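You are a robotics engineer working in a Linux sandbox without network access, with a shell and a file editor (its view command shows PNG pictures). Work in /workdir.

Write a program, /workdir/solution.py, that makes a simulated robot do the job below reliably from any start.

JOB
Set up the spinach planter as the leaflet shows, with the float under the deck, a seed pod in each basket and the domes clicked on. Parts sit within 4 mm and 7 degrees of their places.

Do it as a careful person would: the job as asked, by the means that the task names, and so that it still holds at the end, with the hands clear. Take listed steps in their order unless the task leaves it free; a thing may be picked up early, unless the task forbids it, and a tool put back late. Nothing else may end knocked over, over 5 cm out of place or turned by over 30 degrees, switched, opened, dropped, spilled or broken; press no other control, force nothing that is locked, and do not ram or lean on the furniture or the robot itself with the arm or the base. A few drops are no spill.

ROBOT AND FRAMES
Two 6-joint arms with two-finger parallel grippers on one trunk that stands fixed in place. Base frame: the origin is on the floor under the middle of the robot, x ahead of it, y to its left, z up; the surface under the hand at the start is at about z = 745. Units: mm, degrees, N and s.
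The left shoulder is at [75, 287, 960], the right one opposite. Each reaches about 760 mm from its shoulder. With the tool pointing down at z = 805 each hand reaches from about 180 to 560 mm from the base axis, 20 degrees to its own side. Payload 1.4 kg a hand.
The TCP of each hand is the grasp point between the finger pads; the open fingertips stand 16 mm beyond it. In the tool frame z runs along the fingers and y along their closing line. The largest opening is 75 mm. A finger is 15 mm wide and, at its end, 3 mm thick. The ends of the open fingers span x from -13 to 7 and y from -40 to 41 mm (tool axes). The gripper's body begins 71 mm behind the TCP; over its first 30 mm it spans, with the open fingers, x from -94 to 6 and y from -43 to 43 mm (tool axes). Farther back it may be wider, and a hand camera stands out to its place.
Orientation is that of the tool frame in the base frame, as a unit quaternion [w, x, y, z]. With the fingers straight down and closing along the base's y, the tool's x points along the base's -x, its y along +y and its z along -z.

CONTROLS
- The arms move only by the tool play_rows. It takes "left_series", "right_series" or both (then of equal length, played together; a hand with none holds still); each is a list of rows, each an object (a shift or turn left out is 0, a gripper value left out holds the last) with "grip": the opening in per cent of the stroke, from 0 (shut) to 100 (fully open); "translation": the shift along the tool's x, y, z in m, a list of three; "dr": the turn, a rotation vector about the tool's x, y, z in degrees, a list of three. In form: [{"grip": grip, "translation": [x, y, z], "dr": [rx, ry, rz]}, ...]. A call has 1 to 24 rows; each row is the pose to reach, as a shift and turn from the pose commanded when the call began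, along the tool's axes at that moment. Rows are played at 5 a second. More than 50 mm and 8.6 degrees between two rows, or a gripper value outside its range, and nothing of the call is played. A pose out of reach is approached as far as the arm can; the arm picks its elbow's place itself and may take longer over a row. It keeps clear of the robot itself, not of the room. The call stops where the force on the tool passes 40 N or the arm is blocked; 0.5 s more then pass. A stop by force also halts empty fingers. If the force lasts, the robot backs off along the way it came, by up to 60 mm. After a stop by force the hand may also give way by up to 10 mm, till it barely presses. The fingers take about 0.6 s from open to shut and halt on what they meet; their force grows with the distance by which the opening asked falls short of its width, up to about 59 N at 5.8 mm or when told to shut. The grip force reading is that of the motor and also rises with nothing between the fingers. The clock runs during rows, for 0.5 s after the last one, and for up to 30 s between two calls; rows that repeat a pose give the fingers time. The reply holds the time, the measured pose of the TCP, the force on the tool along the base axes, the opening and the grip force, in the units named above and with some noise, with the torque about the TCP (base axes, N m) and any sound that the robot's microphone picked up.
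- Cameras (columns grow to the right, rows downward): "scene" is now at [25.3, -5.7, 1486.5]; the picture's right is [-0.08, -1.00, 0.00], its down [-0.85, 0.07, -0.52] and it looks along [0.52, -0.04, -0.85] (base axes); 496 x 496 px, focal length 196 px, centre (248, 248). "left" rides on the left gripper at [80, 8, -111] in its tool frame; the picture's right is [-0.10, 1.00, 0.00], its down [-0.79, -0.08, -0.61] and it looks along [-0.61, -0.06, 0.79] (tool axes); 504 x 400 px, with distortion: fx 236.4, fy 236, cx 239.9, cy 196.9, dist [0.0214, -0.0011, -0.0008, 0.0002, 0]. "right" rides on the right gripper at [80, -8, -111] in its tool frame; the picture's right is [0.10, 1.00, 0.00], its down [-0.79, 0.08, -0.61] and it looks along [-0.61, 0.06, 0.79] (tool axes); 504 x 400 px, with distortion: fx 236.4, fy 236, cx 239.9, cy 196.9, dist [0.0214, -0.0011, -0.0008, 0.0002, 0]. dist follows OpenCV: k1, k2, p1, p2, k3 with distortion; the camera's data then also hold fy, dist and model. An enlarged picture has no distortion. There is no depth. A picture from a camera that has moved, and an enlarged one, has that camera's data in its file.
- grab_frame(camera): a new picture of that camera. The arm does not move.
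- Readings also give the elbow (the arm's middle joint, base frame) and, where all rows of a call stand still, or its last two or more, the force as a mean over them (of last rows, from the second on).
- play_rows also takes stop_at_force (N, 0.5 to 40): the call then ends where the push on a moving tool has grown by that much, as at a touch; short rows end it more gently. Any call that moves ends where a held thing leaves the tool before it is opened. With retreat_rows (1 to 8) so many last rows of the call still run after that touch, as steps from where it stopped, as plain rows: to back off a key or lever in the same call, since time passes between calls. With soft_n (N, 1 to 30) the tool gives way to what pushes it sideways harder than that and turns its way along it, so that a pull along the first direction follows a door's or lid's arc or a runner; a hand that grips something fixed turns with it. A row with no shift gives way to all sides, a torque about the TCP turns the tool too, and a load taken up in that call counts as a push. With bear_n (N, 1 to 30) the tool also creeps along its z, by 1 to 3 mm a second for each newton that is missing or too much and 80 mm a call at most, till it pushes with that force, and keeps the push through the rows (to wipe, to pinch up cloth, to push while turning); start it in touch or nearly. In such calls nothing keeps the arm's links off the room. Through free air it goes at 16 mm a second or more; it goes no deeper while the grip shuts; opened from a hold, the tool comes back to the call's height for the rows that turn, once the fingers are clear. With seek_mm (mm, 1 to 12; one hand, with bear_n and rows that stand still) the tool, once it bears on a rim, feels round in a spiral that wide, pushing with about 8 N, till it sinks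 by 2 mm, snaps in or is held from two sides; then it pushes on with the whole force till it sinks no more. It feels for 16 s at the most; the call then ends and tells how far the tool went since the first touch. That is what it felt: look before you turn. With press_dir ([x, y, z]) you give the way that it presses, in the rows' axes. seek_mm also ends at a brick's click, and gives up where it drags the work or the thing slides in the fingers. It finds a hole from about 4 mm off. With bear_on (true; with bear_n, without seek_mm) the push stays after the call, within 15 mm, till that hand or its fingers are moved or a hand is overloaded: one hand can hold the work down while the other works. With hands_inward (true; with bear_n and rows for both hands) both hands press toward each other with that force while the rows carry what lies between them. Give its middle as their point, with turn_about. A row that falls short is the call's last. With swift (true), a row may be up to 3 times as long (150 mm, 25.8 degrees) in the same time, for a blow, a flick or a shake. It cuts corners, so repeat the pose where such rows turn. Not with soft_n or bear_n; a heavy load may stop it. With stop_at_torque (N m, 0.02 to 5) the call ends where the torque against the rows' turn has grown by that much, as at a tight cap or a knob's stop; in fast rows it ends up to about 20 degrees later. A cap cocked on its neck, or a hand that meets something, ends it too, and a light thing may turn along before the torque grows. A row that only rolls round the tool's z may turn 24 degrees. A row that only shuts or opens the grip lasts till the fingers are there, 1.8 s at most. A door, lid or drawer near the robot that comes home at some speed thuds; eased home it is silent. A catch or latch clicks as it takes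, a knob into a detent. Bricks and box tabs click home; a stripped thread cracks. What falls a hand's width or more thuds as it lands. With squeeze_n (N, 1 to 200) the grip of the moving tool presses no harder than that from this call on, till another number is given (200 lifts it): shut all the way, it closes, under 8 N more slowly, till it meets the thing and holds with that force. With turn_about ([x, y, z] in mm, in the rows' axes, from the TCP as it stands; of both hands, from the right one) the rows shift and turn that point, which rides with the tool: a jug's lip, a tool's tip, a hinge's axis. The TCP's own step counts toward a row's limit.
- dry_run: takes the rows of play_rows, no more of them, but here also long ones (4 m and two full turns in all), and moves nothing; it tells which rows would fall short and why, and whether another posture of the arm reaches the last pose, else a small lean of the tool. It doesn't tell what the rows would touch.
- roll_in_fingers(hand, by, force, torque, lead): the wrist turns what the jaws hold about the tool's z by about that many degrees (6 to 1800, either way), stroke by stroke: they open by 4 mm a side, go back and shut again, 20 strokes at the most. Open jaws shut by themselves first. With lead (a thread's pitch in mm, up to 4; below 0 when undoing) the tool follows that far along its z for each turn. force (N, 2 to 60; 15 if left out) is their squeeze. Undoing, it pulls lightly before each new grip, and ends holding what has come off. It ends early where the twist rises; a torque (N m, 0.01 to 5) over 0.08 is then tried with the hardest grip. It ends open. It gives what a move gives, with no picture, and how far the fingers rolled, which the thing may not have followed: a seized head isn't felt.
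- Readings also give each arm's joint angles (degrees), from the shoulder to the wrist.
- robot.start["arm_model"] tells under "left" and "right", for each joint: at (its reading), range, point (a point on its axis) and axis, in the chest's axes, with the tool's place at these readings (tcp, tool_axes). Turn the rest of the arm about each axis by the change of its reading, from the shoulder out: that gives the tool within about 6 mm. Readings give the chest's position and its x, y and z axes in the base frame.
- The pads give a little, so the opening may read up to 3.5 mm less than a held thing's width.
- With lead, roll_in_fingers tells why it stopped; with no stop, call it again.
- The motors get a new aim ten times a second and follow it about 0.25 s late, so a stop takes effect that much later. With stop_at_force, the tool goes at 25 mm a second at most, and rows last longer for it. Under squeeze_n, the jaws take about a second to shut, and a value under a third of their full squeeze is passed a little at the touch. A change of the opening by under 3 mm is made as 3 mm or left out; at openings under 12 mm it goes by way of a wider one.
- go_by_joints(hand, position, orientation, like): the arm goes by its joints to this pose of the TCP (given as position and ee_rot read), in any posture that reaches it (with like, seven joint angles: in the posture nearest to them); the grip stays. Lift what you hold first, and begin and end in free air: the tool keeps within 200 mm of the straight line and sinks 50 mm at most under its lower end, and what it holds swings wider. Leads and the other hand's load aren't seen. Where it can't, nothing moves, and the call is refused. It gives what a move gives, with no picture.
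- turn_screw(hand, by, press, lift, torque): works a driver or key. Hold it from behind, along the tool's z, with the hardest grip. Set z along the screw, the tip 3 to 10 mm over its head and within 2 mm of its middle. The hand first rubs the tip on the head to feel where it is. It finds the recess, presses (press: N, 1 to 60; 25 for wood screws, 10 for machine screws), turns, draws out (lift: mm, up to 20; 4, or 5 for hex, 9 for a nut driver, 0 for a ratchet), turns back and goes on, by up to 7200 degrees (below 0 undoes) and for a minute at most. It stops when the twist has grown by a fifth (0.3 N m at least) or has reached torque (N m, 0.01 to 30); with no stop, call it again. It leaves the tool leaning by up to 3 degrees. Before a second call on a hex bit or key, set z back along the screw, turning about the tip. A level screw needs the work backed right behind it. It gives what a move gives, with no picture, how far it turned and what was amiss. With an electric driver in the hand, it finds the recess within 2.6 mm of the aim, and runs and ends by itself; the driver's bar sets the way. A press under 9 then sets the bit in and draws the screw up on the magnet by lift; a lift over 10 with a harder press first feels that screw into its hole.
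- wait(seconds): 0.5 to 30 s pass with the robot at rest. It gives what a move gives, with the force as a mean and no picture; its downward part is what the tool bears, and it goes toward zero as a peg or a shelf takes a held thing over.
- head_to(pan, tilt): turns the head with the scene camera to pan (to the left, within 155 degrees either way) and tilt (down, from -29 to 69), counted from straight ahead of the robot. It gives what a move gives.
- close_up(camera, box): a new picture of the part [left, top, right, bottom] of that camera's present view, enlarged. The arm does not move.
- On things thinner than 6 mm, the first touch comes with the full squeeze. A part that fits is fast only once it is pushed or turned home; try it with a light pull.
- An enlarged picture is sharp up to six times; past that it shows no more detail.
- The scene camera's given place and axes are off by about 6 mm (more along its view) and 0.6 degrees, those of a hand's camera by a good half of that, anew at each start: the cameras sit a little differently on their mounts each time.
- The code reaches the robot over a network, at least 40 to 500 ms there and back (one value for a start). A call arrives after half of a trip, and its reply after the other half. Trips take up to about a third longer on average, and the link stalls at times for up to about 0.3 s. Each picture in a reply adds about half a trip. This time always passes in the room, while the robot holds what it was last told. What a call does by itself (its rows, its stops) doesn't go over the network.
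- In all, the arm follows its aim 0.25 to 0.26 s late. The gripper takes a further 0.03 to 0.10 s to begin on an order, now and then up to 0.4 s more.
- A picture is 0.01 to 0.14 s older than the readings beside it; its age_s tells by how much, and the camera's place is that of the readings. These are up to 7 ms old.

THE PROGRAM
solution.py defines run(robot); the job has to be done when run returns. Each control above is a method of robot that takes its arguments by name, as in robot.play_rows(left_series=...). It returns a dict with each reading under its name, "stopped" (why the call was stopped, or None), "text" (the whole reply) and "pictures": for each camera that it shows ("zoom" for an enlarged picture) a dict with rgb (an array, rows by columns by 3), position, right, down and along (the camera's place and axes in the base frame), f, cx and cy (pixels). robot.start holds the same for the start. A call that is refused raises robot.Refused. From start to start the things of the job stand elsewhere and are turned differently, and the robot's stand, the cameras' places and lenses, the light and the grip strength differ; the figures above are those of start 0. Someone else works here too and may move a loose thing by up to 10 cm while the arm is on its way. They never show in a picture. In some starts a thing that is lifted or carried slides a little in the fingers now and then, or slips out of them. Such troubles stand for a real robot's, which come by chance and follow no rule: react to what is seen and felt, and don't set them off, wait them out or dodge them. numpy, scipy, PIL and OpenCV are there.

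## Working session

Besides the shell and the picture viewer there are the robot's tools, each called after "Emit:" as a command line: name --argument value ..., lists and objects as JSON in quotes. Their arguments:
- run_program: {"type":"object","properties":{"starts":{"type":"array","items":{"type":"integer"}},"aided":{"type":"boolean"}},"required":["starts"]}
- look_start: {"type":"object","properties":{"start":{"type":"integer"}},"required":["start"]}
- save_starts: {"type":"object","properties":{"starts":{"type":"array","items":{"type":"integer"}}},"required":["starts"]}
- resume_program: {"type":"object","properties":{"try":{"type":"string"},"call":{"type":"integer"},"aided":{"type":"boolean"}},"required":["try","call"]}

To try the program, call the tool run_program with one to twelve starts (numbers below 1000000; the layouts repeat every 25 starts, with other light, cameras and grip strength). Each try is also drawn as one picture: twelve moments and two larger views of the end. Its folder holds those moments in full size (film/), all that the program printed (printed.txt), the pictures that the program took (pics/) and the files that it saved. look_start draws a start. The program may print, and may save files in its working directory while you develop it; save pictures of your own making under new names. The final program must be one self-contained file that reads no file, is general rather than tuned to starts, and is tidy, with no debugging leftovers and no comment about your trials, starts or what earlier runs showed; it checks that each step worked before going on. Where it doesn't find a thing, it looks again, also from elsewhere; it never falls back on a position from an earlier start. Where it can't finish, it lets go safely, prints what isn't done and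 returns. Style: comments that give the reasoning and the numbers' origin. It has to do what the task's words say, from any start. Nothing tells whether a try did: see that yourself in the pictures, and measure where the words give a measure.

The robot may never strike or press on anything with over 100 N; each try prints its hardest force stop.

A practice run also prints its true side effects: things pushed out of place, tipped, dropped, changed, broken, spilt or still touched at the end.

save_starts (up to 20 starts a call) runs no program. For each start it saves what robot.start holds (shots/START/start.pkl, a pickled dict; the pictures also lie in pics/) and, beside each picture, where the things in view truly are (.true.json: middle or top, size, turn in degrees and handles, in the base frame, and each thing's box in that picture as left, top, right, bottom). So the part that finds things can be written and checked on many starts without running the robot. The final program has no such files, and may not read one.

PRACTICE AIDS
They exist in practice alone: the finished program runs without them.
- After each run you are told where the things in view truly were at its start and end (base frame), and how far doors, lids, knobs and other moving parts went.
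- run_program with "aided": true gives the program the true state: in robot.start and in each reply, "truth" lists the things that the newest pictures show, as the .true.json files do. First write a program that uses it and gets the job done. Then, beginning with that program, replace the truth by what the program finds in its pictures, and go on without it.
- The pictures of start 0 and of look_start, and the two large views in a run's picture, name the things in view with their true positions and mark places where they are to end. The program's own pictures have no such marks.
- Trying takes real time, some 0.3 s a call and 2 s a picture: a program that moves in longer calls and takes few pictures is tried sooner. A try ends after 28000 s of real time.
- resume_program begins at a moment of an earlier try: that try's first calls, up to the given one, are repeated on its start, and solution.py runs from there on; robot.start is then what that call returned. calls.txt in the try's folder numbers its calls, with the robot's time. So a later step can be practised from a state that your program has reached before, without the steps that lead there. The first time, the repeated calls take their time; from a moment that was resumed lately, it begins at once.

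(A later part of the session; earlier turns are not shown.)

```bash
cd /workdir; cat src/10_geometry.py src/20_vision.py
```

```text
from collections import namedtuple
from copy import copy
from functools import lru_cache
from itertools import combinations, product

import cv2
import numpy as np
from scipy.linalg import eigh
from scipy.spatial import ConvexHull
from scipy.spatial.distance import cdist
from scipy.spatial.transform import Rotation

# ---------------------------------------------------------------------------
# Rigid geometry. A pose is a 4 x 4 matrix; lengths are mm, angles degrees.
# ---------------------------------------------------------------------------
X, Y, Z = np.eye(3)
HANDS = ("left", "right")
OTHER = {"left": "right", "right": "left"}
SIDE = {"left": 1.0, "right": -1.0}


def vec(*values):
    return np.array(values, float)


def norm(v):
    return float(np.linalg.norm(v))


def unit(v):
    return np.asarray(v, float) / max(norm(v), 1e-12)


def turn(rotvec):
    """Rotation matrix of a rotation vector in degrees."""
    return cv2.Rodrigues(np.radians(np.asarray(rotvec, float)))[0]


def rotvec(R):
    return Rotation.from_matrix(R[:3, :3]).as_rotvec(degrees=True)


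def angle(a, b):
    return float(np.degrees(np.arctan2(norm(np.cross(a, b)), np.dot(a, b))))


def swing(a, b):
    """The least rotation that takes direction a to direction b."""
    axis = np.cross(a, b)
    if norm(axis) < 1e-9:
        axis = np.cross(a, X if abs(a[0]) < 0.9 else Y)
    return turn(unit(axis) * angle(a, b))


def pose(p=(0, 0, 0), R=None):
    T = np.eye(4)
    T[:3, 3] = p
    if R is not None:
        T[:3, :3] = R
    return T


def inv(T):
    return pose(-T[:3, :3].T @ T[:3, 3], T[:3, :3].T)


def apply(T, points):
    return np.asarray(points, float) @ T[:3, :3].T + T[:3, 3]


def shifted(T, d):
    T = T.copy()
    T[..., :3, 3] += d
    return T


def backed(T, mm):
    """A tool pose drawn back along its fingers."""
    return shifted(T, -mm * T[..., :3, 2])


def nudged(T, step):
    """T shifted by step[:3] and turned about its own origin by step[3:], in base axes."""
    return pose(T[:3, 3] + step[:3], turn(step[3:]) @ T[:3, :3])


def gap(A, B):
    """The step that nudges pose A to pose B."""
    return np.r_[B[:3, 3] - A[:3, 3], rotvec(B[:3, :3] @ A[:3, :3].T)]


def heading(v):
    return float(np.degrees(np.arctan2(v[1], v[0])))


def tool_axes(yaw, lean=0.0):
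    """Fingers down, then leant about their closing line so that they point towards `yaw`."""
    return turn(Z * yaw) @ turn(Y * -lean) @ np.diag([-1.0, 1.0, -1.0])


# ---------------------------------------------------------------------------
# Arm kinematics, read off robot.start["arm_model"]. Both arms are described
# alike by six angles: base yaw, shoulder, elbow, wrist pitch, wrist yaw, roll.
# ---------------------------------------------------------------------------
BASE = {hand: vec(60, 300 * SIDE[hand], 960) for hand in HANDS}
SHOULDER_OUT, UPPER_ARM = 20.0, 264.0
FOREARM, FOREARM_BEND = float(np.hypot(245, 60)), float(np.degrees(np.arctan2(60, 245)))
WRIST, HAND_LENGTH, TCP_OFFSET = 74.0, 166.3, 44.0
LOWEST = vec(-140, -80, 16, -88, -88, -118)
HIGHEST = vec(140, 118, 175, 88, 88, 118)


def links(hand, q):
    """The frames after each of the six joints, and last the tool's pose."""
    frames = [pose(BASE[hand], turn(Z * q[0]))]
    for offset, spin in (((SHOULDER_OUT, 0, 0), Y * q[1]), ((0, 0, UPPER_ARM), Y * q[2]),
                         ((-60, 0, 245), Y * q[3]), ((0, 0, WRIST), X * q[4]),
                         ((0, 0, 0), Z * q[5]), ((TCP_OFFSET, 0, HAND_LENGTH), Z * 0)):
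        frames.append(frames[-1] @ pose(offset, turn(spin)))
    return frames


def forward(hand, q):
    return links(hand, q)[-1]


def inverse(hand, T):
    """The joint angles (elbow up) for one tool pose or an array of them; NaN where the arm is too short."""
    wrist = T[..., :3, 3] - TCP_OFFSET * T[..., :3, 0] - HAND_LENGTH * T[..., :3, 2] - BASE[hand]
    yaw = np.arctan2(wrist[..., 1], wrist[..., 0])
    c, s = np.cos(yaw)[..., None], np.sin(yaw)[..., None]
    ahead, aside = c * T[..., 0, :3] + s * T[..., 1, :3], c * T[..., 1, :3] - s * T[..., 0, :3]
    pitch = np.arctan2(ahead[..., 2], T[..., 2, 2]) % (2 * np.pi)
    out = np.hypot(wrist[..., 0], wrist[..., 1]) - SHOULDER_OUT - WRIST * np.sin(pitch)
    up = wrist[..., 2] - WRIST * np.cos(pitch)
    c = (out ** 2 + up ** 2 - UPPER_ARM ** 2 - FOREARM ** 2) / (2 * UPPER_ARM * FOREARM)
    bend = np.arccos(np.where(abs(c) <= 1, c, np.nan))
    shoulder = np.arctan2(out, up) - np.arctan2(FOREARM * np.sin(bend), UPPER_ARM + FOREARM * c)
    elbow = bend + np.radians(FOREARM_BEND)
    side, roll = -np.arcsin(np.clip(aside[..., 2], -1, 1)), np.arctan2(aside[..., 0], aside[..., 1])
    return np.degrees(np.stack([yaw, shoulder, elbow, pitch - shoulder - elbow, side, roll], -1))


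def slack(q):
    """How many degrees the nearest joint is from the end of its range."""
    return np.nan_to_num(np.minimum(q - LOWEST, HIGHEST - q).min(-1), nan=-99.0)


def tool_of(reply, hand):
    w, x, y, z = reply[hand + "_ee_rot"]
    return pose(reply[hand + "_position"], Rotation.from_quat([x, y, z, w]).as_matrix())


# ---------------------------------------------------------------------------
# Pictures, and the fitting of a known shape to the edges in them
# ---------------------------------------------------------------------------
class View:
    """One picture with its lens and the pose of its camera."""

    def __init__(self, picture):
        self.rgb = picture["rgb"]
        self.smooth = cv2.GaussianBlur(self.rgb.astype(np.float32), (0, 0), 0.6)
        self.size = vec(self.rgb.shape[1], self.rgb.shape[0])
        self.f = vec(picture["f"], picture.get("fy", picture["f"]))
        self.centre = vec(picture["cx"], picture["cy"]) - 0.5  # to OpenCV's pixel centres
        self.dist = np.asarray(picture.get("dist", np.zeros(5)), float)
        u, _, vt = np.linalg.svd(np.column_stack([picture["right"], picture["down"], picture["along"]]))
        self.given = pose(picture["position"], u @ vt)
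        self.pose = self.given.copy()
        self.blockers = []  # solids that hide what lies behind them
        self.fingers = []   # solids against which no edge is trusted, before or behind

    @property
    def eye(self):
        return self.pose[:3, 3]

    def coarse(self, point, grain):
        """The same view, shrunk if need be so that a pixel is at least `grain` mm at a point."""
        shrink = int(4 * grain * self.scale(point)) / 4
        if shrink <= 1:
            return self
        view = copy(self)
        view.size = np.round(self.size / shrink)
        view.f, view.centre = self.f * view.size / self.size, (self.centre + 0.5) * view.size / self.size - 0.5
        view.smooth = cv2.GaussianBlur(cv2.resize(self.smooth, view.size.astype(int), interpolation=cv2.INTER_AREA), (0, 0), 0.6)
        return view

    def lens(self, points):
        """Pixels of points given in the camera's own frame."""
        p = points[..., :2] / np.maximum(points[..., 2:], 1.0)
        if self.dist.any():
            k1, k2, p1, p2, _ = self.dist
            x, y = np.clip(p[..., 0], -2, 2), np.clip(p[..., 1], -2, 2)
            r2 = x * x + y * y
            s = 1 + k1 * r2 + k2 * r2 * r2
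            p = np.stack([x * s + 2 * p1 * x * y + p2 * (r2 + 2 * x * x),
                          y * s + p1 * (r2 + 2 * y * y) + 2 * p2 * x * y], -1)
        return p * self.f + self.centre

    def project(self, points):
        return self.lens(apply(inv(self.pose), points))

    def ray(self, pixel):
        p = (np.asarray(pixel, float) - self.centre) / self.f
        p = p / (1 + self.dist[0] * (p * p).sum(-1, keepdims=True))
        d = np.concatenate([p, np.ones_like(p[..., :1])], -1) @ self.pose[:3, :3].T
        return d / np.linalg.norm(d, axis=-1, keepdims=True)

    def on_plane(self, pixel, z):
        d = self.ray(pixel)
        return self.eye + d * ((z - self.eye[2]) / d[..., 2:])

    def within(self, pixels, margin=3):
        return ((pixels > margin) & (pixels < self.size - 1 - margin)).all(-1)

    def scale(self, point):
        """Pixels per mm at a point."""
        return self.f[0] / max((point - self.eye) @ self.pose[:3, 2], 20.0)

    def silhouette(self, solids, size=None, corner=0):
        """The pixels that some solids cover, in the whole picture or in a window of it."""
        mask = np.zeros((self.size if size is None else size)[::-1].astype(int), np.uint8)
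        for solid in solids:
            local = apply(inv(self.pose), solid.points)
            if local[:, 2].max() > 20:
                pixels = np.clip(self.lens(local) - corner, -4000, 4000)
                cv2.fillConvexPoly(mask, cv2.convexHull(np.round(8 * pixels).astype(np.int32)), 1, shift=3)
        return mask

    def colours(self, pixels):
        flat = pixels.reshape(len(pixels), -1, 2).astype(np.float32)
        out = cv2.remap(self.smooth, flat, None, cv2.INTER_LINEAR, borderMode=cv2.BORDER_REPLICATE)
        return out.reshape(pixels.shape[:-1] + (3,))


class Solid:
    """The convex hull of some points: used for hiding and for keeping clear."""

    def __init__(self, points, planes=None):
        self.points = np.asarray(points, float)
        self.planes = np.unique(ConvexHull(self.points).equations.round(4), axis=0) if planes is None else planes

    def at(self, T):
        normals = self.planes[:, :3] @ T[:3, :3].T
        return Solid(apply(T, self.points), np.column_stack([normals, self.planes[:, 3] - normals @ T[:3, 3]]))

    def hides(self, eye, points):
        start = self.planes[:, :3] @ eye + self.planes[:, 3]
        rate = (points - eye) @ self.planes[:, :3].T
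        t = -start / np.where(abs(rate) < 1e-9, 1e-9, rate)
        enters = np.where(rate < 0, t, 0.0).max(-1)
        leaves = np.where(rate >= 0, t, 1.0).min(-1)
        return (enters < leaves) & (enters < 1 - 1.5 / np.linalg.norm(points - eye, axis=-1))


def box(xs, ys, zs):
    return Solid(list(product(xs, ys, zs)))


class Room:
    """Solids that are to be kept clear of. What moves among them is described by balls (x, y, z, radius)."""

    def __init__(self, solids):
        self.planes = np.float32(np.vstack([solid.planes for solid in solids]))
        self.firsts = np.cumsum([0] + [len(solid.planes) for solid in solids[:-1]])

    def gaps(self, balls):
        """For each solid, its distance from the nearest ball."""
        heights = self.planes[:, :3] @ np.float32(balls[:, :3].T) + self.planes[:, 3:]
        return (np.maximum.reduceat(heights, self.firsts) - balls[:, 3]).min(1)


# A tone is a mix of log colours, so that the strength of the light drops out of a step in it.
# It is higher on the part's side of an edge than on the other side.
WHITE = vec(-0.5, 0.0, 1.5)   # white plastic has the blue that wood, deck and shadow lack
GREEN = vec(-2.0, 3.0, -1.0)
RED = vec(1.5, -1.5, 0.0)
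DARK = vec(-1.0, -0.3, 0.3)
PALE = vec(-2.5, 1.5, 1.0)    # a clear dome or steel, against the orange of the wood
RIM = vec(-1.5, 2.0, 0.5)     # the cut edge of a dome, which catches the light
ANY = vec(0, 0, 0)            # an edge whose brighter side is not known


def logs(rgb):
    return np.log(rgb + 12.0)


def strength(tones, inner, outer):
    """How well steps from one colour to another suit their edges' tones."""
    step, tones = logs(inner) - logs(outer), tones[:, None]
    return np.where(tones.any(-1), (step * tones).sum(-1), np.abs(step).mean(-1))


def edges(points, tangents, outward, tone, weight=1.0):
    """Edge samples as rows of: point, tangent, direction away from the part, tone, weight."""
    columns = [np.broadcast_to(c, (len(points), 3)) for c in (points, tangents, outward, tone)]
    return np.column_stack(columns + [np.full(len(points), weight)])


def line(a, b, outward, tone, step=6.0, weight=1.0):
    a, b = vec(*a), vec(*b)
    n = max(int(norm(b - a) / step), 2)
    return edges(a + (b - a) * ((np.arange(n) + 0.5) / n)[:, None], unit(b - a), outward, tone, weight)


def circle(centre, radius, tone, side=1.0, n=24, weight=1.0):
    """A level circle; side is 1 where the part lies inside it and -1 for a hole."""
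    a = np.arange(n) * 2 * np.pi / n
    out = np.column_stack([np.cos(a), np.sin(a), 0 * a])
    return edges(vec(*centre) + radius * out, np.cross(Z, out), side * out, tone, weight)


def rectangle(half_x, half_y, z, tone, side=1.0, trim=2.0):
    """Four level lines; the short ones are sampled more densely so that they count enough."""
    rows = []
    for s in (-1, 1):
        rows.append(line((s * half_x, trim - half_y, z), (s * half_x, half_y - trim, z), s * side * X, tone, 8))
        rows.append(line((trim - half_x, s * half_y, z), (half_x - trim, s * half_y, z), s * side * Y, tone, 4))
    return np.vstack(rows)


class Trace:
    """The edges of a shape at pose T that a view can show."""

    def __init__(self, view, shape, T):
        rows = shape.outline(apply(inv(T), view.eye))
        world = apply(T, rows[:, :3])
        local = apply(inv(view.pose), world)
        keep = view.within(view.lens(local)) & (local[:, 2] > 20)
        for solid in view.blockers:
            keep &= ~solid.hides(view.eye, world)
        for solid in view.fingers:
            keep &= ~solid.hides(view.eye, 3 * world - 2 * view.eye)
        rows, local = rows[keep], local[keep]
        R = view.pose[:3, :3].T @ T[:3, :3]
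        self.view, self.points, self.tones, self.weights = view, rows[:, :3], rows[:, 9:12], rows[:, 12]
        self.pixels = view.lens(local)
        along = view.lens(local + 0.5 * rows[:, 3:6] @ R.T) - self.pixels
        along /= np.maximum(np.linalg.norm(along, axis=1, keepdims=True), 1e-9)
        across = np.column_stack([-along[:, 1], along[:, 0]])
        out = view.lens(local + 0.5 * rows[:, 6:9] @ R.T) - self.pixels
        self.along, self.normals = along, across * np.sign((across * out).sum(1, keepdims=True) + 1e-12)

    def score(self, shifts, width=1.5):
        """The edges' mean contrast (-1 to 1) when the trace is moved by each of these pixel shifts."""
        at = self.pixels[:, None] + shifts
        off = width * self.normals[:, None]
        s = np.tanh(strength(self.tones, self.view.colours(at - off), self.view.colours(at + off)) / 0.4)
        return (self.weights @ (s * self.view.within(at, 1))) / max(self.weights.sum(), 1e-9)

    def search(self, reach):
        """For each edge sample, the offset to the best step along its normal and whether there is one."""
        s = np.arange(-reach - 2.5, reach + 2.6, 0.5)
        at = self.pixels[:, None] + s[:, None] * self.normals[:, None]
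        rgb = sum(self.view.colours(at + k * self.along[:, None]) for k in (-1.0, 0.0, 1.0)) / 3
        inner, outer, s = rgb[:, :-5], rgb[:, 5:], (s[:-5] + s[5:]) / 2
        steps = strength(self.tones, inner, outer)
        peak = np.zeros_like(steps, bool)
        peak[:, 2:-2] = (steps[:, 2:-2] >= steps[:, 1:-3]) & (steps[:, 2:-2] > steps[:, 3:-1])
        merit = peak * np.sqrt(np.maximum(steps, 0)) * np.exp(-0.5 * (s / (reach + 1)) ** 2)
        best = np.clip(merit.argmax(1), 2, len(s) - 3)
        i = np.arange(len(best))
        # The log tone picks the step; the plain colours place it, as blur mixes them evenly.
        change = ((inner - outer) * (inner - outer)[i, best][:, None]).sum(-1)
        near = best[:, None] + np.arange(-1, 2)
        top = near[i, change[i[:, None], near].argmax(1)]
        a, b, c = change[i, top - 1], change[i, top], change[i, top + 1]
        offset = s[top] + 0.5 * np.clip(0.5 * (c - a) / np.maximum(2 * b - a - c, 1e-6), -1, 1)
        return offset, (merit[i, best] > 0) & (steps[i, best] > 0.07)


def spread(mm, degrees):
    """The information matrix of a pose known to these standard deviations (numbers or triples)."""
    return np.diag(1 / np.r_[np.broadcast_to(mm, 3), np.broadcast_to(degrees, 3)].astype(float) ** 2)


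def spread_about(pivot, T, mm, degrees):
    """The same for pose T, where the deviations are those of the frame `pivot` along its own axes."""
    A = np.kron(np.eye(2), pivot[:3, :3].T)
    A[:3, 3:] = pivot[:3, :3].T @ np.radians(np.cross(np.eye(3), pivot[:3, 3] - T[:3, 3])).T
    return A.T @ spread(mm, degrees) @ A


class Fit:
    """The pose of a shape that best explains the edges in a view, near an expected pose.

    prior is the information matrix of `expected`. After the fit, `seen` is the information that
    the picture alone gave, `support` the share of the edges in view that were found, `weakest`
    that share for the worst direction (a long part that was moved lengthwise keeps its long
    edges), and `surprise` the squared distance from what was expected, in standard deviations.
    """

    def __init__(self, view, shape, expected, prior, start=None, reaches=(6, 4, 2.5, 2)):
        self.pose = T = expected if start is None else start
        view = view.coarse(T[:3, 3], shape.grain)
        self.expected, self.prior, self.seen = expected, prior, np.zeros((6, 6))
        self.count = self.support = self.weakest = self.surprise = 0
        # A seventh unknown widens the whole outline, as glare or an error of 0.1 mm in a size would.
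        held = np.pad(prior, (0, 1))
        held[6, 6] = 1 / (0.3 ** 2 + (0.1 * view.scale(T[:3, 3])) ** 2)
        for reach in reaches:
            trace = Trace(view, shape, T)
            if len(trace.points) < 6:
                return
            offset, found = trace.search(reach)
            arm = trace.points @ T[:3, :3].T
            J = ((view.project(T[:3, 3] + arm + 0.05 * np.eye(3)[:, None]) - trace.pixels) * trace.normals).sum(-1).T / 0.05
            J = np.column_stack([J, np.radians(np.cross(arm, J)), np.ones(len(J))])
            # Neighbouring samples err alike, so they count as 40 independent ones at most.
            weight = found * trace.weights * min(1.0, 40 / max(found @ trace.weights, 1)) / (0.3 + 0.1 * reach) ** 2
            step, pull = np.zeros(7), np.r_[gap(T, expected), 0]
            for width in (reach, reach / 2, reach / 3, reach / 3):
                w = weight / (1 + ((offset - J @ step) / width) ** 2) ** 2
                H = J.T @ (J * w[:, None])
                step = np.linalg.solve(H + held, J.T @ (w * offset) + held @ pull)
            T = nudged(T, step[:6])
        good = found & (abs(offset - J @ step) < 1.0)
        self.pose, self.count, self.support = T, int(good.sum()), float(trace.weights @ good / trace.weights.sum())
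        self.seen = H[:6, :6] - np.outer(H[6, :6], H[6, :6]) / (H + held)[6, 6]
        self.surprise = float((step - pull) @ held @ (step - pull))
        some, every = (J.T @ (J * w[:, None]) + held for w in (good * trace.weights, trace.weights))
        self.weakest = min(float(eigh(some, every, eigvals_only=True)[0]), self.support)

    def with_doubt(self, error):
        """The pose and its covariance, if what the picture tells has a further error of this covariance."""
        share = np.linalg.inv(np.eye(6) + self.seen @ error)
        doubt = np.linalg.inv(self.prior + share @ self.seen)
        return nudged(self.expected, doubt @ share @ (self.prior + self.seen) @ gap(self.expected, self.pose)), doubt


def slide(view, shape, T, radius, step=1.5):
    """T moved across the view to where its outline has the most contrast, and that contrast."""
    trace = Trace(view, shape, T)
    if len(trace.points) < 6:
        return T, 0.0
    k = np.arange(-int(radius / step), int(radius / step) + 1) * step
    shifts = np.array([(u, v) for u in k for v in k if np.hypot(u, v) <= radius])
    score = trace.score(shifts, max(1.5, step))
    best = (score - 0.05 * ((shifts / radius) ** 2).sum(1)).argmax()
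    middle = trace.pixels.mean(0)
    R = swing(view.ray(middle), view.ray(middle + shifts[best]))
    return pose(view.eye + R @ (T[:3, 3] - view.eye), R @ T[:3, :3]), float(score[best])


def scan(view, shape, T, shifts):
    """The contrast of a shape's outline when it is moved from T by each of these 3-D shifts."""
    rows = shape.outline(apply(inv(T), view.eye))
    inner, outer = (view.project(apply(T, rows[:, :3] + side * rows[:, 6:9])[:, None] + shifts) for side in (-2.5, 2.5))
    steps = strength(rows[:, 9:12], view.colours(inner), view.colours(outer))
    return (np.tanh(steps / 0.2) * view.within(outer)).mean(0)
```

```bash
cd /workdir; cat src/30_shapes.py; cat dev/harness.py dev/state.py dev/edit.py dev/logs.py dev/base.py
```

```text
# ---------------------------------------------------------------------------
# The parts. Sizes were measured in enlarged pictures. Each part's frame has its origin in the
# middle of its underside and z up as it ends; the long parts run along y, the float's end at -y.
# ---------------------------------------------------------------------------
BENCH_Z, BOARD_Z = 745.0, 757.0  # the bench, and the 12 mm board on which the kit is laid out
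BOARD_HALF = vec(160, 380)
TANK_HEIGHT, SOCKET_Y, FLOAT_Y = 70.0, 164.5, -115.0
HOLES_Y = (107.5, 51.3, -5.0, -61.3)
DECK_THICKNESS = 16.0
# Where the parts' undersides end, above the tank's.
FLOOR_Z, LEDGE_Z, BASKET_Z, POD_Z, DOME_Z, POST_Z, BAR_Z = 4.0, 62.0, 38.0, 42.0, 87.0, 20.0, 196.0
PAD = vec(-2, 0, 8)  # the middle of the fingertips' faces in the tool frame, 9 mm from their ends
TIP = vec(4, 0, 17)  # their corner that touches when they lean

# A way to hold a part: the tool's pose in the part's frame, the width between the fingers, and
# how much worse it is than the best way.
Grasp = namedtuple("Grasp", "pose width cost")


def grasp_at(point, R, width, cost, pad=PAD):
    return Grasp(pose(point - R @ pad, R), width, cost)


def facing(rows, eye):
    """Which edge samples have their outward side turned to the eye."""
    return ((eye - rows[:, :3]) * rows[:, 6:9]).sum(1) > 0


def cone(profile, y=0.0):
    return Solid(np.vstack([circle((0, y, z), r, ANY, n=12)[:, :3] for r, z in profile]))


def grid_of_balls(xs, ys, zs, radius):
    return np.array([(x, y, z, radius) for x in xs for y in ys for z in zs], float)


def long_grasps(middle, raised, width, thickness):
    """Grasps across a long part, `raised` above its middle. Far off, the hand has to roll about the
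    part's length to reach it; the part then stays level, held by two opposite edges."""
    grasps = []
    for yaw, lean, y, roll in product((-90, 90), range(-35, 41, 5), (0, -25, 25), (0, 7, 13, 19, 25)):
        R = turn(Y * -roll)
        grasps.append(grasp_at(middle + R @ vec(0, y, raised), R @ tool_axes(yaw, lean),
                               width * R[0, 0] + thickness * R[2, 0], abs(lean) / 30 + abs(y) / 20 + roll / 4))
    return grasps


class Shape:
    grain = 0.6  # mm: finer detail, such as a bevel, is not in the outlines
    grasps_within = []


class Tank(Shape):
    name, middle = "tank", vec(0, 0, 35)
    solids = [box((-42, 42), (-152, 152), (0, 69.5))] + [cone([(12, 0), (12, 69.5)], y) for y in (-SOCKET_Y, SOCKET_Y)]
    walls = solids[1:] + [box(xs, ys, (0, 69.5)) for s in (-1, 1) for xs, ys in
                          (((s * 30, s * 42), (-152, 152)), ((-42, 42), (s * 142, s * 152)))]

    def outline(self, eye):
        rows = [rectangle(42, 152, TANK_HEIGHT, WHITE), rectangle(30, 142.4, TANK_HEIGHT, WHITE, -1)]
        for s in (-1, 1):
            rim = circle((0, s * SOCKET_Y, TANK_HEIGHT), 12.5, WHITE, n=20)
            rows += [rim[abs(rim[:, 1]) > 156], circle((0, s * SOCKET_Y, TANK_HEIGHT), 8.5, WHITE, -1, n=16)]
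            if s * eye[0] > 52:
                rows.append(line((s * 42, -148, 0), (s * 42, 148, 0), -Z, WHITE, 10))
        return np.vstack(rows)


class Deck(Shape):
    name, mass, squeeze, middle, spins = "deck", 0.10, 200, vec(0, 0, 8), (0,)
    height, ends = DECK_THICKNESS, np.array(list(product((-28, 28), (-141, 141), (0,))), float)
    solids = [box((-28.5, 28.5), (-141, 141), (0, 15.5))]
    balls = grid_of_balls((-20.5, 0, 20.5), np.linspace(-133, 133, 22), (8,), 8)
    # The fingertips go 8 mm into two holes and pinch the web between them, so that they are clear of
    # the tank's rim. Failing that, they take the upper half of its sides.
    grasps_within = [grasp_at(vec(0, (a + b) / 2, 16), tool_axes(0, lean), 21.5, abs(lean - 20) / 5, vec(-3, 0, 9))
                     for a, b in zip(HOLES_Y[1:], HOLES_Y[2:]) for lean in (10, 15, 20, 25, 30)]
    grasps = [grasp._replace(cost=grasp.cost + 15) for grasp in long_grasps(middle, 8, 57, 16)]

    def outline(self, eye):
        top = rectangle(28.7, 141, DECK_THICKNESS, GREEN)
        rows = [top[~facing(top, eye)]]
        for s in (-1, 1):
            if s * eye[0] > 28.5:
                rows.append(line((s * 28.7, -139, 0), (s * 28.7, 139, 0), -Z, GREEN, 8))
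            if s * eye[1] > 141:
                rows.append(line((-26, s * 141, 0), (26, s * 141, 0), -Z, GREEN, 4))
        # A hole's far wall is green too, but darker: so brightness counts as well there.
        rows += [circle((0, y, DECK_THICKNESS), 17.5, GREEN / 2 + 0.6, -1) for y in HOLES_Y]
        return np.vstack(rows + [circle((0, FLOAT_Y, DECK_THICKNESS), 6.5, GREEN / 2 + 0.6, -1, n=12)])


class Bar(Shape):
    name, mass, squeeze, middle, spins = "light bar", 0.15, 200, vec(0, 0, 31), (0,)
    height, ends = 38.0, np.array([SOCKET_Y * Y, -SOCKET_Y * Y])
    solids = [box((-24, 24), (-180, 180), (24, 38))] + [cone([(12, 0), (12, 24)], y) for y in (-SOCKET_Y, SOCKET_Y)]
    balls = np.vstack([grid_of_balls((-17, 0, 17), np.linspace(-173, 173, 30), (31,), 7),
                       grid_of_balls((0,), (-SOCKET_Y, SOCKET_Y), (12,), 12)])
    grasps = long_grasps(middle, -3, 48, 14)

    def outline(self, eye):
        """The green stripe, and the silhouette of the body: a box with its edges rounded by 5 mm."""
        rows = [rectangle(3, 140.5, 38, GREEN, trim=1)] if eye[2] > 60 else []
        half, eye = vec(19, 175, 2), eye - self.middle
        for along, (i, j) in enumerate(((1, 2), (2, 0), (0, 1))):
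            for a, b in ((-1, -1), (-1, 1), (1, -1), (1, 1)):
                if (a * eye[i] > half[i] + 5) != (b * eye[j] > half[j] + 5):
                    at = (a * np.eye(3)[i] + b * np.eye(3)[j]) * half
                    end = half * np.eye(3)[along]
                    out = unit(np.cross(end, at - eye))
                    out *= np.sign(out @ (at / half))
                    at = at + 5 * out + self.middle
                    rows.append(line(at - end, at + end, out, WHITE, 8 if along == 1 else 4))
        return np.vstack(rows)


class Holder(Shape):
    """The wooden block in which the posts come."""
    name, middle, holes = "holder", vec(0, 0, 20), (pose((0, -37, 0)), pose((0, 37, 0)))
    solids = [box((-20, 20), (-65, 65), (0, 39.5))]

    def outline(self, eye):
        top = rectangle(20, 65, 40, ANY)
        foot = top[facing(top, eye)]
        foot[:, 2], foot[:, 6:9] = 0, -Z
        return np.vstack([top, foot])


class Lathe(Shape):
    """A round part: a profile of (radius, height) from the bottom up, and the tone of each stretch.

    hulls are profiles of convex pieces that enclose it. holds lists where on its axis the fingers
    may take it, as (height, width, cost). rings are circles on an end face, seen from that end only.
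    """
    mass, spins, ends = 0.0, range(0, 360, 15), np.zeros((1, 3))

    def __init__(self, name, profile, tones, hulls, holds, centre, squeeze, rings=()):
        self.name, self.rings, self.squeeze, self.middle = name, rings, squeeze, centre * Z
        self.r, self.z = np.array(profile, float).T
        self.tones = np.broadcast_to(tones, (len(profile) - 1, 3))
        self.height, self.radius = self.z[-1], self.r.max()
        self.solids = [cone(hull) for hull in hulls]
        levels = np.union1d(self.z, np.arange(0, self.height, 5))
        self.skin = np.vstack([circle((0, 0, z), np.interp(z, self.z, self.r), ANY, n=24)[:, :3] for z in levels])
        self.balls = np.vstack([self.ring_of_balls(z) for z in np.linspace(4, self.height - 4, int(self.height / 7))])
        self.grasps = [grasp_at(height * Z, tool_axes(0, lean), width, cost + (pad - 8) / 3, PAD + (pad - 8) * Z)
                       for height, width, cost in holds for lean in range(-180, 180, 10) for pad in (8, 11)]
        self.circles = [np.vstack([circle((0, 0, z), r, self.tones[min(i, len(self.tones) - 1)],
                                          n=max(12, int(2.4 * r))) for i, (r, z) in enumerate(profile)])]

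    def ring_of_balls(self, z):
        r = np.interp(z, self.z, self.r)
        centres = circle((0, 0, z), r - 6, ANY, n=8)[:, :3] if r > 9 else [z * Z]
        return np.column_stack([centres, np.full(len(centres), 6 if r > 9 else r)])

    def outline(self, eye):
        """The silhouette: of the profile's circles and of the lines where the sight grazes its cones."""
        rows, far, towards = list(self.circles), max(np.hypot(eye[0], eye[1]), 1e-6), np.arctan2(eye[1], eye[0])
        for r0, z0, r1, z1, tone in zip(self.r, self.z, self.r[1:], self.z[1:], self.tones):
            slope = (r1 - r0) / max(z1 - z0, 1e-6)
            c = (r0 + slope * (eye[2] - z0)) / far
            if z1 - z0 > 3 and abs(c) < 1:
                for a in (towards - np.arccos(c), towards + np.arccos(c)):
                    out = vec(np.cos(a), np.sin(a), 0)
                    rows.append(line(r0 * out + z0 * Z, r1 * out + z1 * Z, out, tone, max(2.5, (z1 - z0) / 24)))
        rows = np.vstack(rows)
        across = np.cross(rows[:, :3] - eye, rows[:, 3:6])
        across *= 0.25 / np.maximum(np.linalg.norm(across, axis=1, keepdims=True), 1e-9)
        ahead, behind = self.covers(eye, rows[:, :3] + across), self.covers(eye, rows[:, :3] - across)
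        rows[:, 6:9] = np.where(ahead[:, None], -across, across) * 4
        rows, rings = rows[ahead != behind], []
        for z, radius, tone, side, up in self.rings:
            if (eye[2] - z) * up > 0.4 * far:
                rings.append(circle((0, 0, z), radius, tone, side, n=max(8, int(1.6 * radius)), weight=0.7))
                rows = rows[(abs(np.hypot(rows[:, 0], rows[:, 1]) - radius) > 2) | (abs(rows[:, 2] - z) > 14)]
        return np.vstack([rows] + rings)

    def covers(self, eye, points):
        """Which of the sight lines through these points pass through the part."""
        d = points - eye
        d[:, 2] = np.where(abs(d[:, 2]) < 1e-3, 1e-3, d[:, 2])
        rate = d[:, :2] / d[:, 2:]
        foot = eye[:2] - rate * eye[2]
        slope = np.diff(self.r) / np.maximum(np.diff(self.z), 1e-6)
        r0 = self.r[:-1] - slope * self.z[:-1]
        # Along a sight line, (distance from the axis)^2 - radius^2 is a parabola in the height.
        a = (rate ** 2).sum(1, keepdims=True) - slope ** 2
        b = (rate * foot).sum(1, keepdims=True) - slope * r0
        c = (foot ** 2).sum(1, keepdims=True) - r0 ** 2
        lowest = np.clip(-b / np.where(abs(a) < 1e-12, 1e-12, a), self.z[:-1], self.z[1:])
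        return np.any([(a * z + 2 * b) * z + c < 0 for z in (lowest, self.z[:-1], self.z[1:])], axis=(0, 2))


class Group(Shape):
    """Shapes that are fixed to each other, each with its pose in the group's frame, and solids that hide them."""

    def __init__(self, members, hiding=()):
        self.members = members
        self.pieces = [placed(shape, T) for shape, T in members] + [list(hiding)]

    def outline(self, eye):
        out = []
        for i, (shape, T) in enumerate(self.members):
            rows = shape.outline(apply(inv(T), eye)).copy()
            rows[:, :3] = apply(T, rows[:, :3])
            rows[:, 3:6], rows[:, 6:9] = rows[:, 3:6] @ T[:3, :3].T, rows[:, 6:9] @ T[:3, :3].T
            for solid in sum(self.pieces[:i] + self.pieces[i + 1:], []):
                rows = rows[~solid.hides(eye, rows[:, :3])]
            out.append(rows)
        return np.vstack(out)


def placed(shape, T):
    return [solid.at(T) for solid in shape.solids]


class Thing:
    def __init__(self, shape, T):
        self.shape, self.pose, self.solids, self.middle = shape, T, placed(shape, T), apply(T, shape.middle)

    @property
    def points(self):
        return np.vstack([solid.points for solid in self.solids])


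TANK, DECK, BAR, HOLDER = Tank(), Deck(), Bar(), Holder()
BASKET = Lathe("basket", [(11.7, 0), (17.2, 39.9), (22, 40), (22, 49.3), (18.2, 49.4), (18.2, 55)], DARK,
               hulls=[[(11.7, 0), (17.2, 40)], [(22, 40), (22, 49.3), (18.2, 55)]],
               holds=[(47, 44, 0)], centre=36, squeeze=30, rings=[(55, 15.5, vec(0.6, 0.6, 0.6), -1, 1)])
POD = Lathe("pod", [(8.2, 0), (9, 3), (12.9, 40.5), (12.9, 62)], DARK,
            hulls=[[(9, 0), (13, 39), (13, 62)]], holds=[(54, 26, 0), (44, 26, 2), (28, 24, 4)], centre=35, squeeze=20,
            rings=[(61.3, 2, vec(0.5, 0.5, 0), 1, 1)])
DOME = Lathe("dome", [(20.3, 0), (21.2, 17), (21, 23.5), (18.3, 29.5), (7, 33.5)], PALE,
             hulls=[[(22, 0), (22, 23), (18.3, 29.5), (7, 34)]], holds=[(17, 44, 0), (13, 44, 1), (9, 44, 2)],
             centre=16, squeeze=30, rings=[(0, 19.6, RIM, -1, -1), (0, 22.7, RIM, 1, -1)])
DOME.grain = 1.4  # its clear wall shows as two outlines, 1.7 mm apart, which have to merge
FLOAT = Lathe("float", [(12, 0), (15, 3), (15, 22), (12, 25), (4.5, 25.1), (4.5, 90.5), (3, 94)],
              [WHITE] * 4 + [RED] * 2, hulls=[[(15, 0), (15, 25)], [(4.5, 25), (4.5, 94)]],
              holds=[(76, 9, 0), (13, 30, 2)], centre=22, squeeze=30)
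POST = Lathe("post", [(7, 0), (7, 200)], ANY, hulls=[[(7, 0), (7, 200)]],
             holds=[(115, 14, 0), (145, 14, 1), (180, 14, 2)], centre=100, squeeze=200)

# ---------------------------------------------------------------------------
# The hand, in the tool frame, as measured in side views. A finger is a triangle that tapers
# from 102 x 25 mm at the body to 11 x 3 mm at its end.
# ---------------------------------------------------------------------------
FINGER_Z = (-62, -50, -40, -22, -10, 17)
FINGER_BACK, FINGER_THICKNESS = (-96, -80, -61, -41, -30, -5), (25, 21, 18, 12, 8, 3)


def finger_balls():
    balls, z = [], 15.0
    while z > -66:
        back, half = np.interp(z, FINGER_Z, FINGER_BACK), np.interp(z, FINGER_Z, FINGER_THICKNESS) / 2
        r = max(half, 2.0)
        balls += [(x, r, z, r) for x in np.linspace(back + r, 6 - r, int((6 - back) / max(1.8 * r, 5)) + 1)]
        z -= max(1.5 * r, 4.5)
    return np.array(balls)


FINGER = finger_balls()
PALM = np.vstack([grid_of_balls((-82, -57, -31, -7), (-33, -11, 11, 33), (-80,), 16),  # the fingers' rails
                  grid_of_balls((-44,), (0,), (-115, -140, -165), 33), [(-88, 0, -102, 17)],  # the motors
                  grid_of_balls(range(0, 75, 12), (0,), (-122,), 12), [(88, 0, -120, 21)]])  # camera and stalk
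HAND_BACK = [box((-104, -8), (-36, 36), (-200, -100)), box((-8, 108), (-24, 24), (-142, -100))]


@lru_cache
def hand_balls(opening):
    finger = FINGER + (0, opening / 2, 0, 0)
    return np.vstack([finger, finger * (1, -1, 1, 1), PALM])


def hand_solids(opening):
    """The fingers and the palm, a little too large, for what they hide."""
    fingers = [Solid([(x, s * (opening / 2 + y), z + 1) for z, back, thick in zip(FINGER_Z, FINGER_BACK, FINGER_THICKNESS)
                      for x in (back - 1, 7.5) for y in (-1.2, thick + 1.5)]) for s in (-1, 1)]
    return fingers + [box((-96, 9), (-65, 65), (-100, -60))]


def balls_at(T, balls):
    return np.column_stack([apply(T, balls[:, :3]), balls[:, 3]])

# ---- development only: log every call for replay ----
import pickle as _pk, traceback as _tb, time as _time
np.set_printoptions(precision=1, suppress=True, linewidth=220, legacy='1.25')
_NAMES = {'net basket': 'basket', 'spinach seed pod': 'pod', 'grow dome': 'dome', 'water float': 'float', 'lamp post': 'post',
          'planter deck': 'deck', 'grow light bar': 'light bar', 'planter tank': 'tank'}
_D = {}
_SH = {s.name: s for s in (DECK, BAR, BASKET, POD, DOME, FLOAT, POST)}
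def _pack(r):
    r = dict(r)
    r['pictures'] = {c: dict(p, rgb=cv2.imencode('.png', p['rgb'], [cv2.IMWRITE_PNG_COMPRESSION, 1])[1]) for c, p in r.get('pictures', {}).items()}
    return r
class _Logged:
    def __init__(s, robot):
        s._r = robot; s.start = robot.start; s.Refused = robot.Refused
        if _STATE: s.start = dict(robot.start, pictures={h: robot.grab_frame(camera=h)['pictures'][h] for h in HANDS})
        s._f = open('log.pkl', 'wb'); _pk.dump(('start', {}, _pack(robot.start)), s._f); s.n = 0; s.truth = robot.start.get('truth'); s.last = None
    def __getattr__(s, name):
        f = getattr(s._r, name)
        def call(**k):
            s.n += 1
            try: r = f(**k)
            except s.Refused as e:
                _pk.dump((name, k, {'refused': str(e)}), s._f); s._f.flush(); note('REFUSED', name, e); raise
            _pk.dump((name, k, _pack(r)), s._f); s._f.flush()
            s.truth = r.get('truth', s.truth)
            if r.get('heard') or r.get('stopped'): note('HEARD', r.get('heard'), r.get('stopped'))
            for a in _D['job'].arms.values() if s.truth and 'M' in _D else ():
                if a.held and name == 'play_rows':
                    q = inverse(a.hand, tool_of(r, a.hand)); T = a.model(q); t, c = _nearest(a.held.shape, T @ a.held.pose)
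                    if t:
                        now = np.r_[apply(inv(T) @ _D['M'], t['centre'])]
                        if s.last is not None and s.last[0] is a and s.last[2] == s.n - 1 and 4.5 < norm(now - s.last[1]) and norm(now) < 80 + 100 * (a.held.shape is POST): note('SLIDE', a.held.shape.name, now - s.last[1], t['centre'], t['tilt'])
                        s.last = a, now, s.n
                elif a.held and s.last: s.last = s.last[0], s.last[1], s.n
            return r
        return call
def note(*a):
    _D['out'].write('[%d] %s\n' % (_D['R'].n, ' '.join(str(x) for x in a).replace('array', ''))); _D['out'].flush()
def keep(tag, view, shape, T, arm=None):
    sc = _D.get('scene')
    _pk.dump(dict(n=_D['R'].n, tag=tag, pose=view.pose, shape=shape.name, T=T, tool=arm and arm.tool, opening=arm and arm.opening, M=_D.get('M'),
                  blockers=[(s.points, s.planes) for s in view.blockers], fingers=[(s.points, s.planes) for s in view.fingers], tank=sc and sc.tank, board=sc and hasattr(sc, 'board') and sc.board.pose,
                  held=arm and arm.held and arm.held.pose, doubt=arm and arm.held_doubt, fitted=sc and [(t.shape.name, t.pose) for t in sc.fitted]), _D['keep']); _D['keep'].flush()
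def _truths(name):
    return [t for t in _D['R'].truth or [] if _NAMES.get(t['name'], t['name']) == name or name in t['name']]
def dev_frame(sc):
    _D['scene'] = sc
    d = _truths('deck')
    if d: _D['true_tank'] = pose(vec(d[0]['centre'][0] - 100, d[0]['centre'][1], 757)); _D['M'] = sc.tank @ inv(_D['true_tank'])
def _nearest(shape, T):
    c = apply(T, (0, 0, {TANK: 35}.get(shape) or shape.height / 2))
    ts = _truths(shape.name)
    if not ts or 'M' not in _D: return None, c
    return min(ts, key=lambda t: norm(apply(_D['M'], t['centre']) - c)), c
def off_truth(shape, T):
    t, c = _nearest(shape, T)
    head = '%s@%s t%.0f' % (shape.name, c.round(), angle(T[:3, 2], Z))
    return head if t is None else head + ' ERR %s t%s' % (c - apply(_D['M'], t['centre']), t.get('tilt'))
def in_tank(shape, T):
    t, c = _nearest(shape, T)
    return None if t is None else (apply(inv(_D['scene'].tank) @ _D['M'], t['centre']), t.get('tilt'), t.get('yaw'))
def dev_trace(e):
    if not isinstance(e, Trouble): note('PRINT', _tb.format_exc()[-400:])
_STATE = _STATES = None
_ONLY = None
def dev_skip(job, seat):
    k = _D['i'] = _D.get('i', -1) + 1
    if _STATE and k < _D['k']: return True
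    if _ONLY and not _ONLY(job, k, seat): return True
    sc = job.scene; th = lambda t: (t.shape.name, t.pose)
    st = dict(k=k, n0=_D.get('n0', 0), n=_D['R'].n + _D.get('n0', 0), tank=sc.tank, tank_then=sc.tank_then, loose=[th(t) for t in sc.loose], fitted=[th(t) for t in sc.fitted], holder=sc.holder.pose, board=sc.board.pose,
              clutter=[s.points for s in sc.clutter], M=_D.get('M'), true_tank=_D.get('true_tank'), correction=sc.head.correction, wanted=[s.name for s in sc.wanted],
              last_seen={s.name: T for s, T in sc.last_seen.items()},
              arms={h: {n: getattr(a, n) for n in ('errors', 'covariance', 'aim', 'load', 'base_angle', 'mount', 'q')} for h, a in job.arms.items()})
    _pk.dump(st, open('state%02d.pkl' % k, 'wb'))
    note('=====', k, seat.shape.name, 'cpu', round(_time.process_time()))
def dev_start(job):
    _D['job'] = job
    if not _STATE: return False
    import base64
    st = _pk.loads(base64.b64decode(_STATE)); S = _SH
    sc = job.scene = Scene.__new__(Scene)
    _D.update(scene=sc, k=st['k'], n0=st['n'], true_tank=st['true_tank'])
    if st['M'] is not None: _D['M'] = st['M']
    sc.tank = st['tank']; sc.tank_then = st.get('tank_then', st['tank']); sc.loose = [Thing(S[n], T) for n, T in st['loose']]; sc.fitted = [Thing(S[n], T) for n, T in st['fitted']]
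    sc.holder = Thing(HOLDER, st['holder']); sc.clutter = [Solid(p) for p in st['clutter']]
    sc.wanted = [S[n] for n in st['wanted']]; sc.last_seen = {S[n]: T for n, T in st['last_seen'].items()}
    sc.board = Board.__new__(Board); sc.board.pose = st['board']
    sc.board.solids = [box((0, 2000), (-2000, 2000), (0, BENCH_Z)), box(*zip(-BOARD_HALF, BOARD_HALF), (-20, 0)).at(sc.board.pose)]
    sc.head = Head.__new__(Head); sc.head.robot = job.robot; sc.head.correction = st['correction']
    sc.head.whole = View(job.robot.grab_frame(camera='scene')['pictures']['scene']); sc.head.whole.pose = st['correction'] @ sc.head.whole.given
    for h, a in job.arms.items(): a.__dict__.update(st['arms'][h])
    return True
_run = run
def run(robot):
    import builtins
    global _STATE
    if _STATES: _STATE = _STATES[min(_STATES, key=lambda c: abs(c - robot.start['clock']))]
    _D.update(out=open('out.txt', 'w'), keep=open('keep.pkl', 'wb'), R=_Logged(robot)); lines = []
    def _print(*a):
        lines.append(' '.join(str(x) for x in a)); note('PRINT', lines[-1])
    globals()['print'] = _print
    try: _run(_D['R'])
    except Exception: _print(_tb.format_exc()[-500:])
    builtins.print('\n'.join(lines)[-600:])
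exec(open('/workdir/dev/kept.py').read())
def note(*a): print('  ',*a)
def off_truth(*a): return ''
def in_tank(*a): return ''
def keep(*a): pass
def job_at(run,k):
    st=pickle.load(open('/workdir/runs/%s/state%02d.pkl'%(run,k),'rb')); L=load(run,False); S=SHAPES
    class R: pass
    r=R(); r.start=dict(L[0][2]); r.start['pictures']={c:dict(p,rgb=cv2.imdecode(p['rgb'],1)) for c,p in r.start['pictures'].items()}
    job=Job(r); sc=job.scene=Scene.__new__(Scene)
    sc.tank = sc.tank_then = st['tank']; sc.loose = [Thing(S[n], T) for n, T in st['loose']]; sc.fitted = [Thing(S[n], T) for n, T in st['fitted']]
    sc.holder = Thing(HOLDER, st['holder']); sc.clutter = [Solid(p) for p in st['clutter']]
    sc.wanted = [S[n] for n in st['wanted']]; sc.last_seen = {S[n]: T for n, T in st['last_seen'].items()}
    sc.board = Board.__new__(Board); sc.board.pose = st['board']
    sc.board.solids = [box((0, 2000), (-2000, 2000), (0, BENCH_Z)), box(*zip(-BOARD_HALF, BOARD_HALF), (-20, 0)).at(sc.board.pose)]
    for h, a in job.arms.items(): a.__dict__.update(st['arms'][h])
    return job,st,L
def view_of(L,n,st):
    p=dict(list(L[n][2]['pictures'].values())[0]); p['rgb']=cv2.imdecode(p['rgb'],1); v=View(p); v.pose=st['correction']@v.given; return v
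def wire(v,solids,im=None,col=(0,255,255)):
    im=v.rgb.copy() if im is None else im
    for s in solids:
        cv2.polylines(im,[cv2.convexHull(np.round(v.project(s.points)).astype(np.int32))],True,col,1)
    return im
def sub(f,a,b,n=1):
    f='/workdir/src/'+{'1':'10_geometry','2':'20_vision','3':'30_shapes','4':'40_arm','5':'50_scene','s':'55_stock','6':'60_plan','7':'70_job'}.get(f,f)+'.py'
    s=open(f).read(); assert s.count(a)>=1,(f,a); assert n==0 or s.count(a)==n,(f,a,s.count(a)); open(f,'w').write(s.replace(a,b))
def between(f,a,b,new):
    """replace from the start of a up to (not including) b"""
    g='/workdir/src/'+{'1':'10_geometry','2':'20_vision','3':'30_shapes','4':'40_arm','5':'50_scene','s':'55_stock','6':'60_plan','7':'70_job'}.get(f,f)+'.py'
    s=open(g).read(); assert s.count(a)==1,(a,s.count(a)); i=s.index(a); j=s.index(b,i) if b else len(s); open(g,'w').write(s[:i]+new+s[j:])
import pickle,cv2,glob,numpy as np
def find(run):
    f=glob.glob(f'/workdir/runs/{run}*/**/log.pkl',recursive=True); assert len(f)>=1,run; return sorted(f)[0]
def load(run,decode=True):
    out=[]
    with open(find(run),'rb') as f:
        while True:
            try: e=pickle.load(f)
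            except Exception: break
            if decode:
                for p in e[2].get('pictures',{}).values(): p['rgb']=cv2.imdecode(p['rgb'],1)
            out.append(e)
    return out
def montage(ims,n,out,size=None):
    if size: ims=[cv2.resize(i,(size,int(size*i.shape[0]/i.shape[1])),interpolation=cv2.INTER_AREA if size<i.shape[1] else cv2.INTER_CUBIC) for i in ims]
    h=max(i.shape[0] for i in ims);w=max(i.shape[1] for i in ims)
    W=np.zeros((h*((len(ims)+n-1)//n),w*min(n,len(ims)),3),np.uint8)
    for k,i in enumerate(ims): W[h*(k//n):h*(k//n)+i.shape[0],w*(k%n):w*(k%n)+i.shape[1]]=i
    cv2.imwrite('/workdir/pics/'+out,W[:,:,::-1])
import sys,glob; sys.path.insert(0,'/workdir/dev')
from logs import *
for _f in sorted(glob.glob('/workdir/src/*.py')): exec(compile(open(_f).read(),_f,'exec'))
np.set_printoptions(precision=2,suppress=True,linewidth=200)
def rectify(v,origin,a,b,na,nb,s,grid=10):
    # picture of the plane origin + i*a + j*b ; s px per mm; centred
    J,I=np.mgrid[0:int(nb*s),0:int(na*s)]
    P=origin+((I/s-na/2)[...,None])*a+((J/s-nb/2)[...,None])*b
    uv=v.project(P).astype(np.float32)
    im=cv2.remap(v.rgb,uv[...,0],uv[...,1],cv2.INTER_CUBIC)
    for k in range(-int(na/2/grid),int(na/2/grid)+1):
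        x=int(round((k*grid+na/2)*s)); cv2.line(im,(x,0),(x,8),(0,255,255),1)
        if k%2==0: cv2.putText(im,str(k*grid),(x-10,20),0,0.35,(0,255,255))
    for k in range(-int(nb/2/grid),int(nb/2/grid)+1):
        y=int(round((k*grid+nb/2)*s)); cv2.line(im,(0,y),(8,y),(0,255,255),1); cv2.putText(im,str(k*grid),(10,y+4),0,0.35,(0,255,255))
    return im
def draw(v,items,scale=2,crop=None,found=True):
    im=cv2.resize(v.rgb,None,fx=scale,fy=scale,interpolation=cv2.INTER_CUBIC)
    allp=[]
    for shape,T in items:
        t=Trace(v,shape,T)
        if len(t.points)==0: continue
        off,f=t.search(2)
        for p,o,k in zip(t.pixels,off,f):
            c=(0,255,255) if k and abs(o)<1 else (255,0,255)
            cv2.circle(im,tuple(np.round(((p+0.5)*scale-0.5)*8).astype(int).tolist()),8,c,-1,cv2.LINE_AA,3)
        allp.append(t.pixels)
    if crop and allp:
        c=(np.vstack(allp).min(0)+np.vstack(allp).max(0))/2*scale
        im=cv2.getRectSubPix(im,(crop,crop),(float(round(c[0])),float(round(c[1]))))
    return im
```

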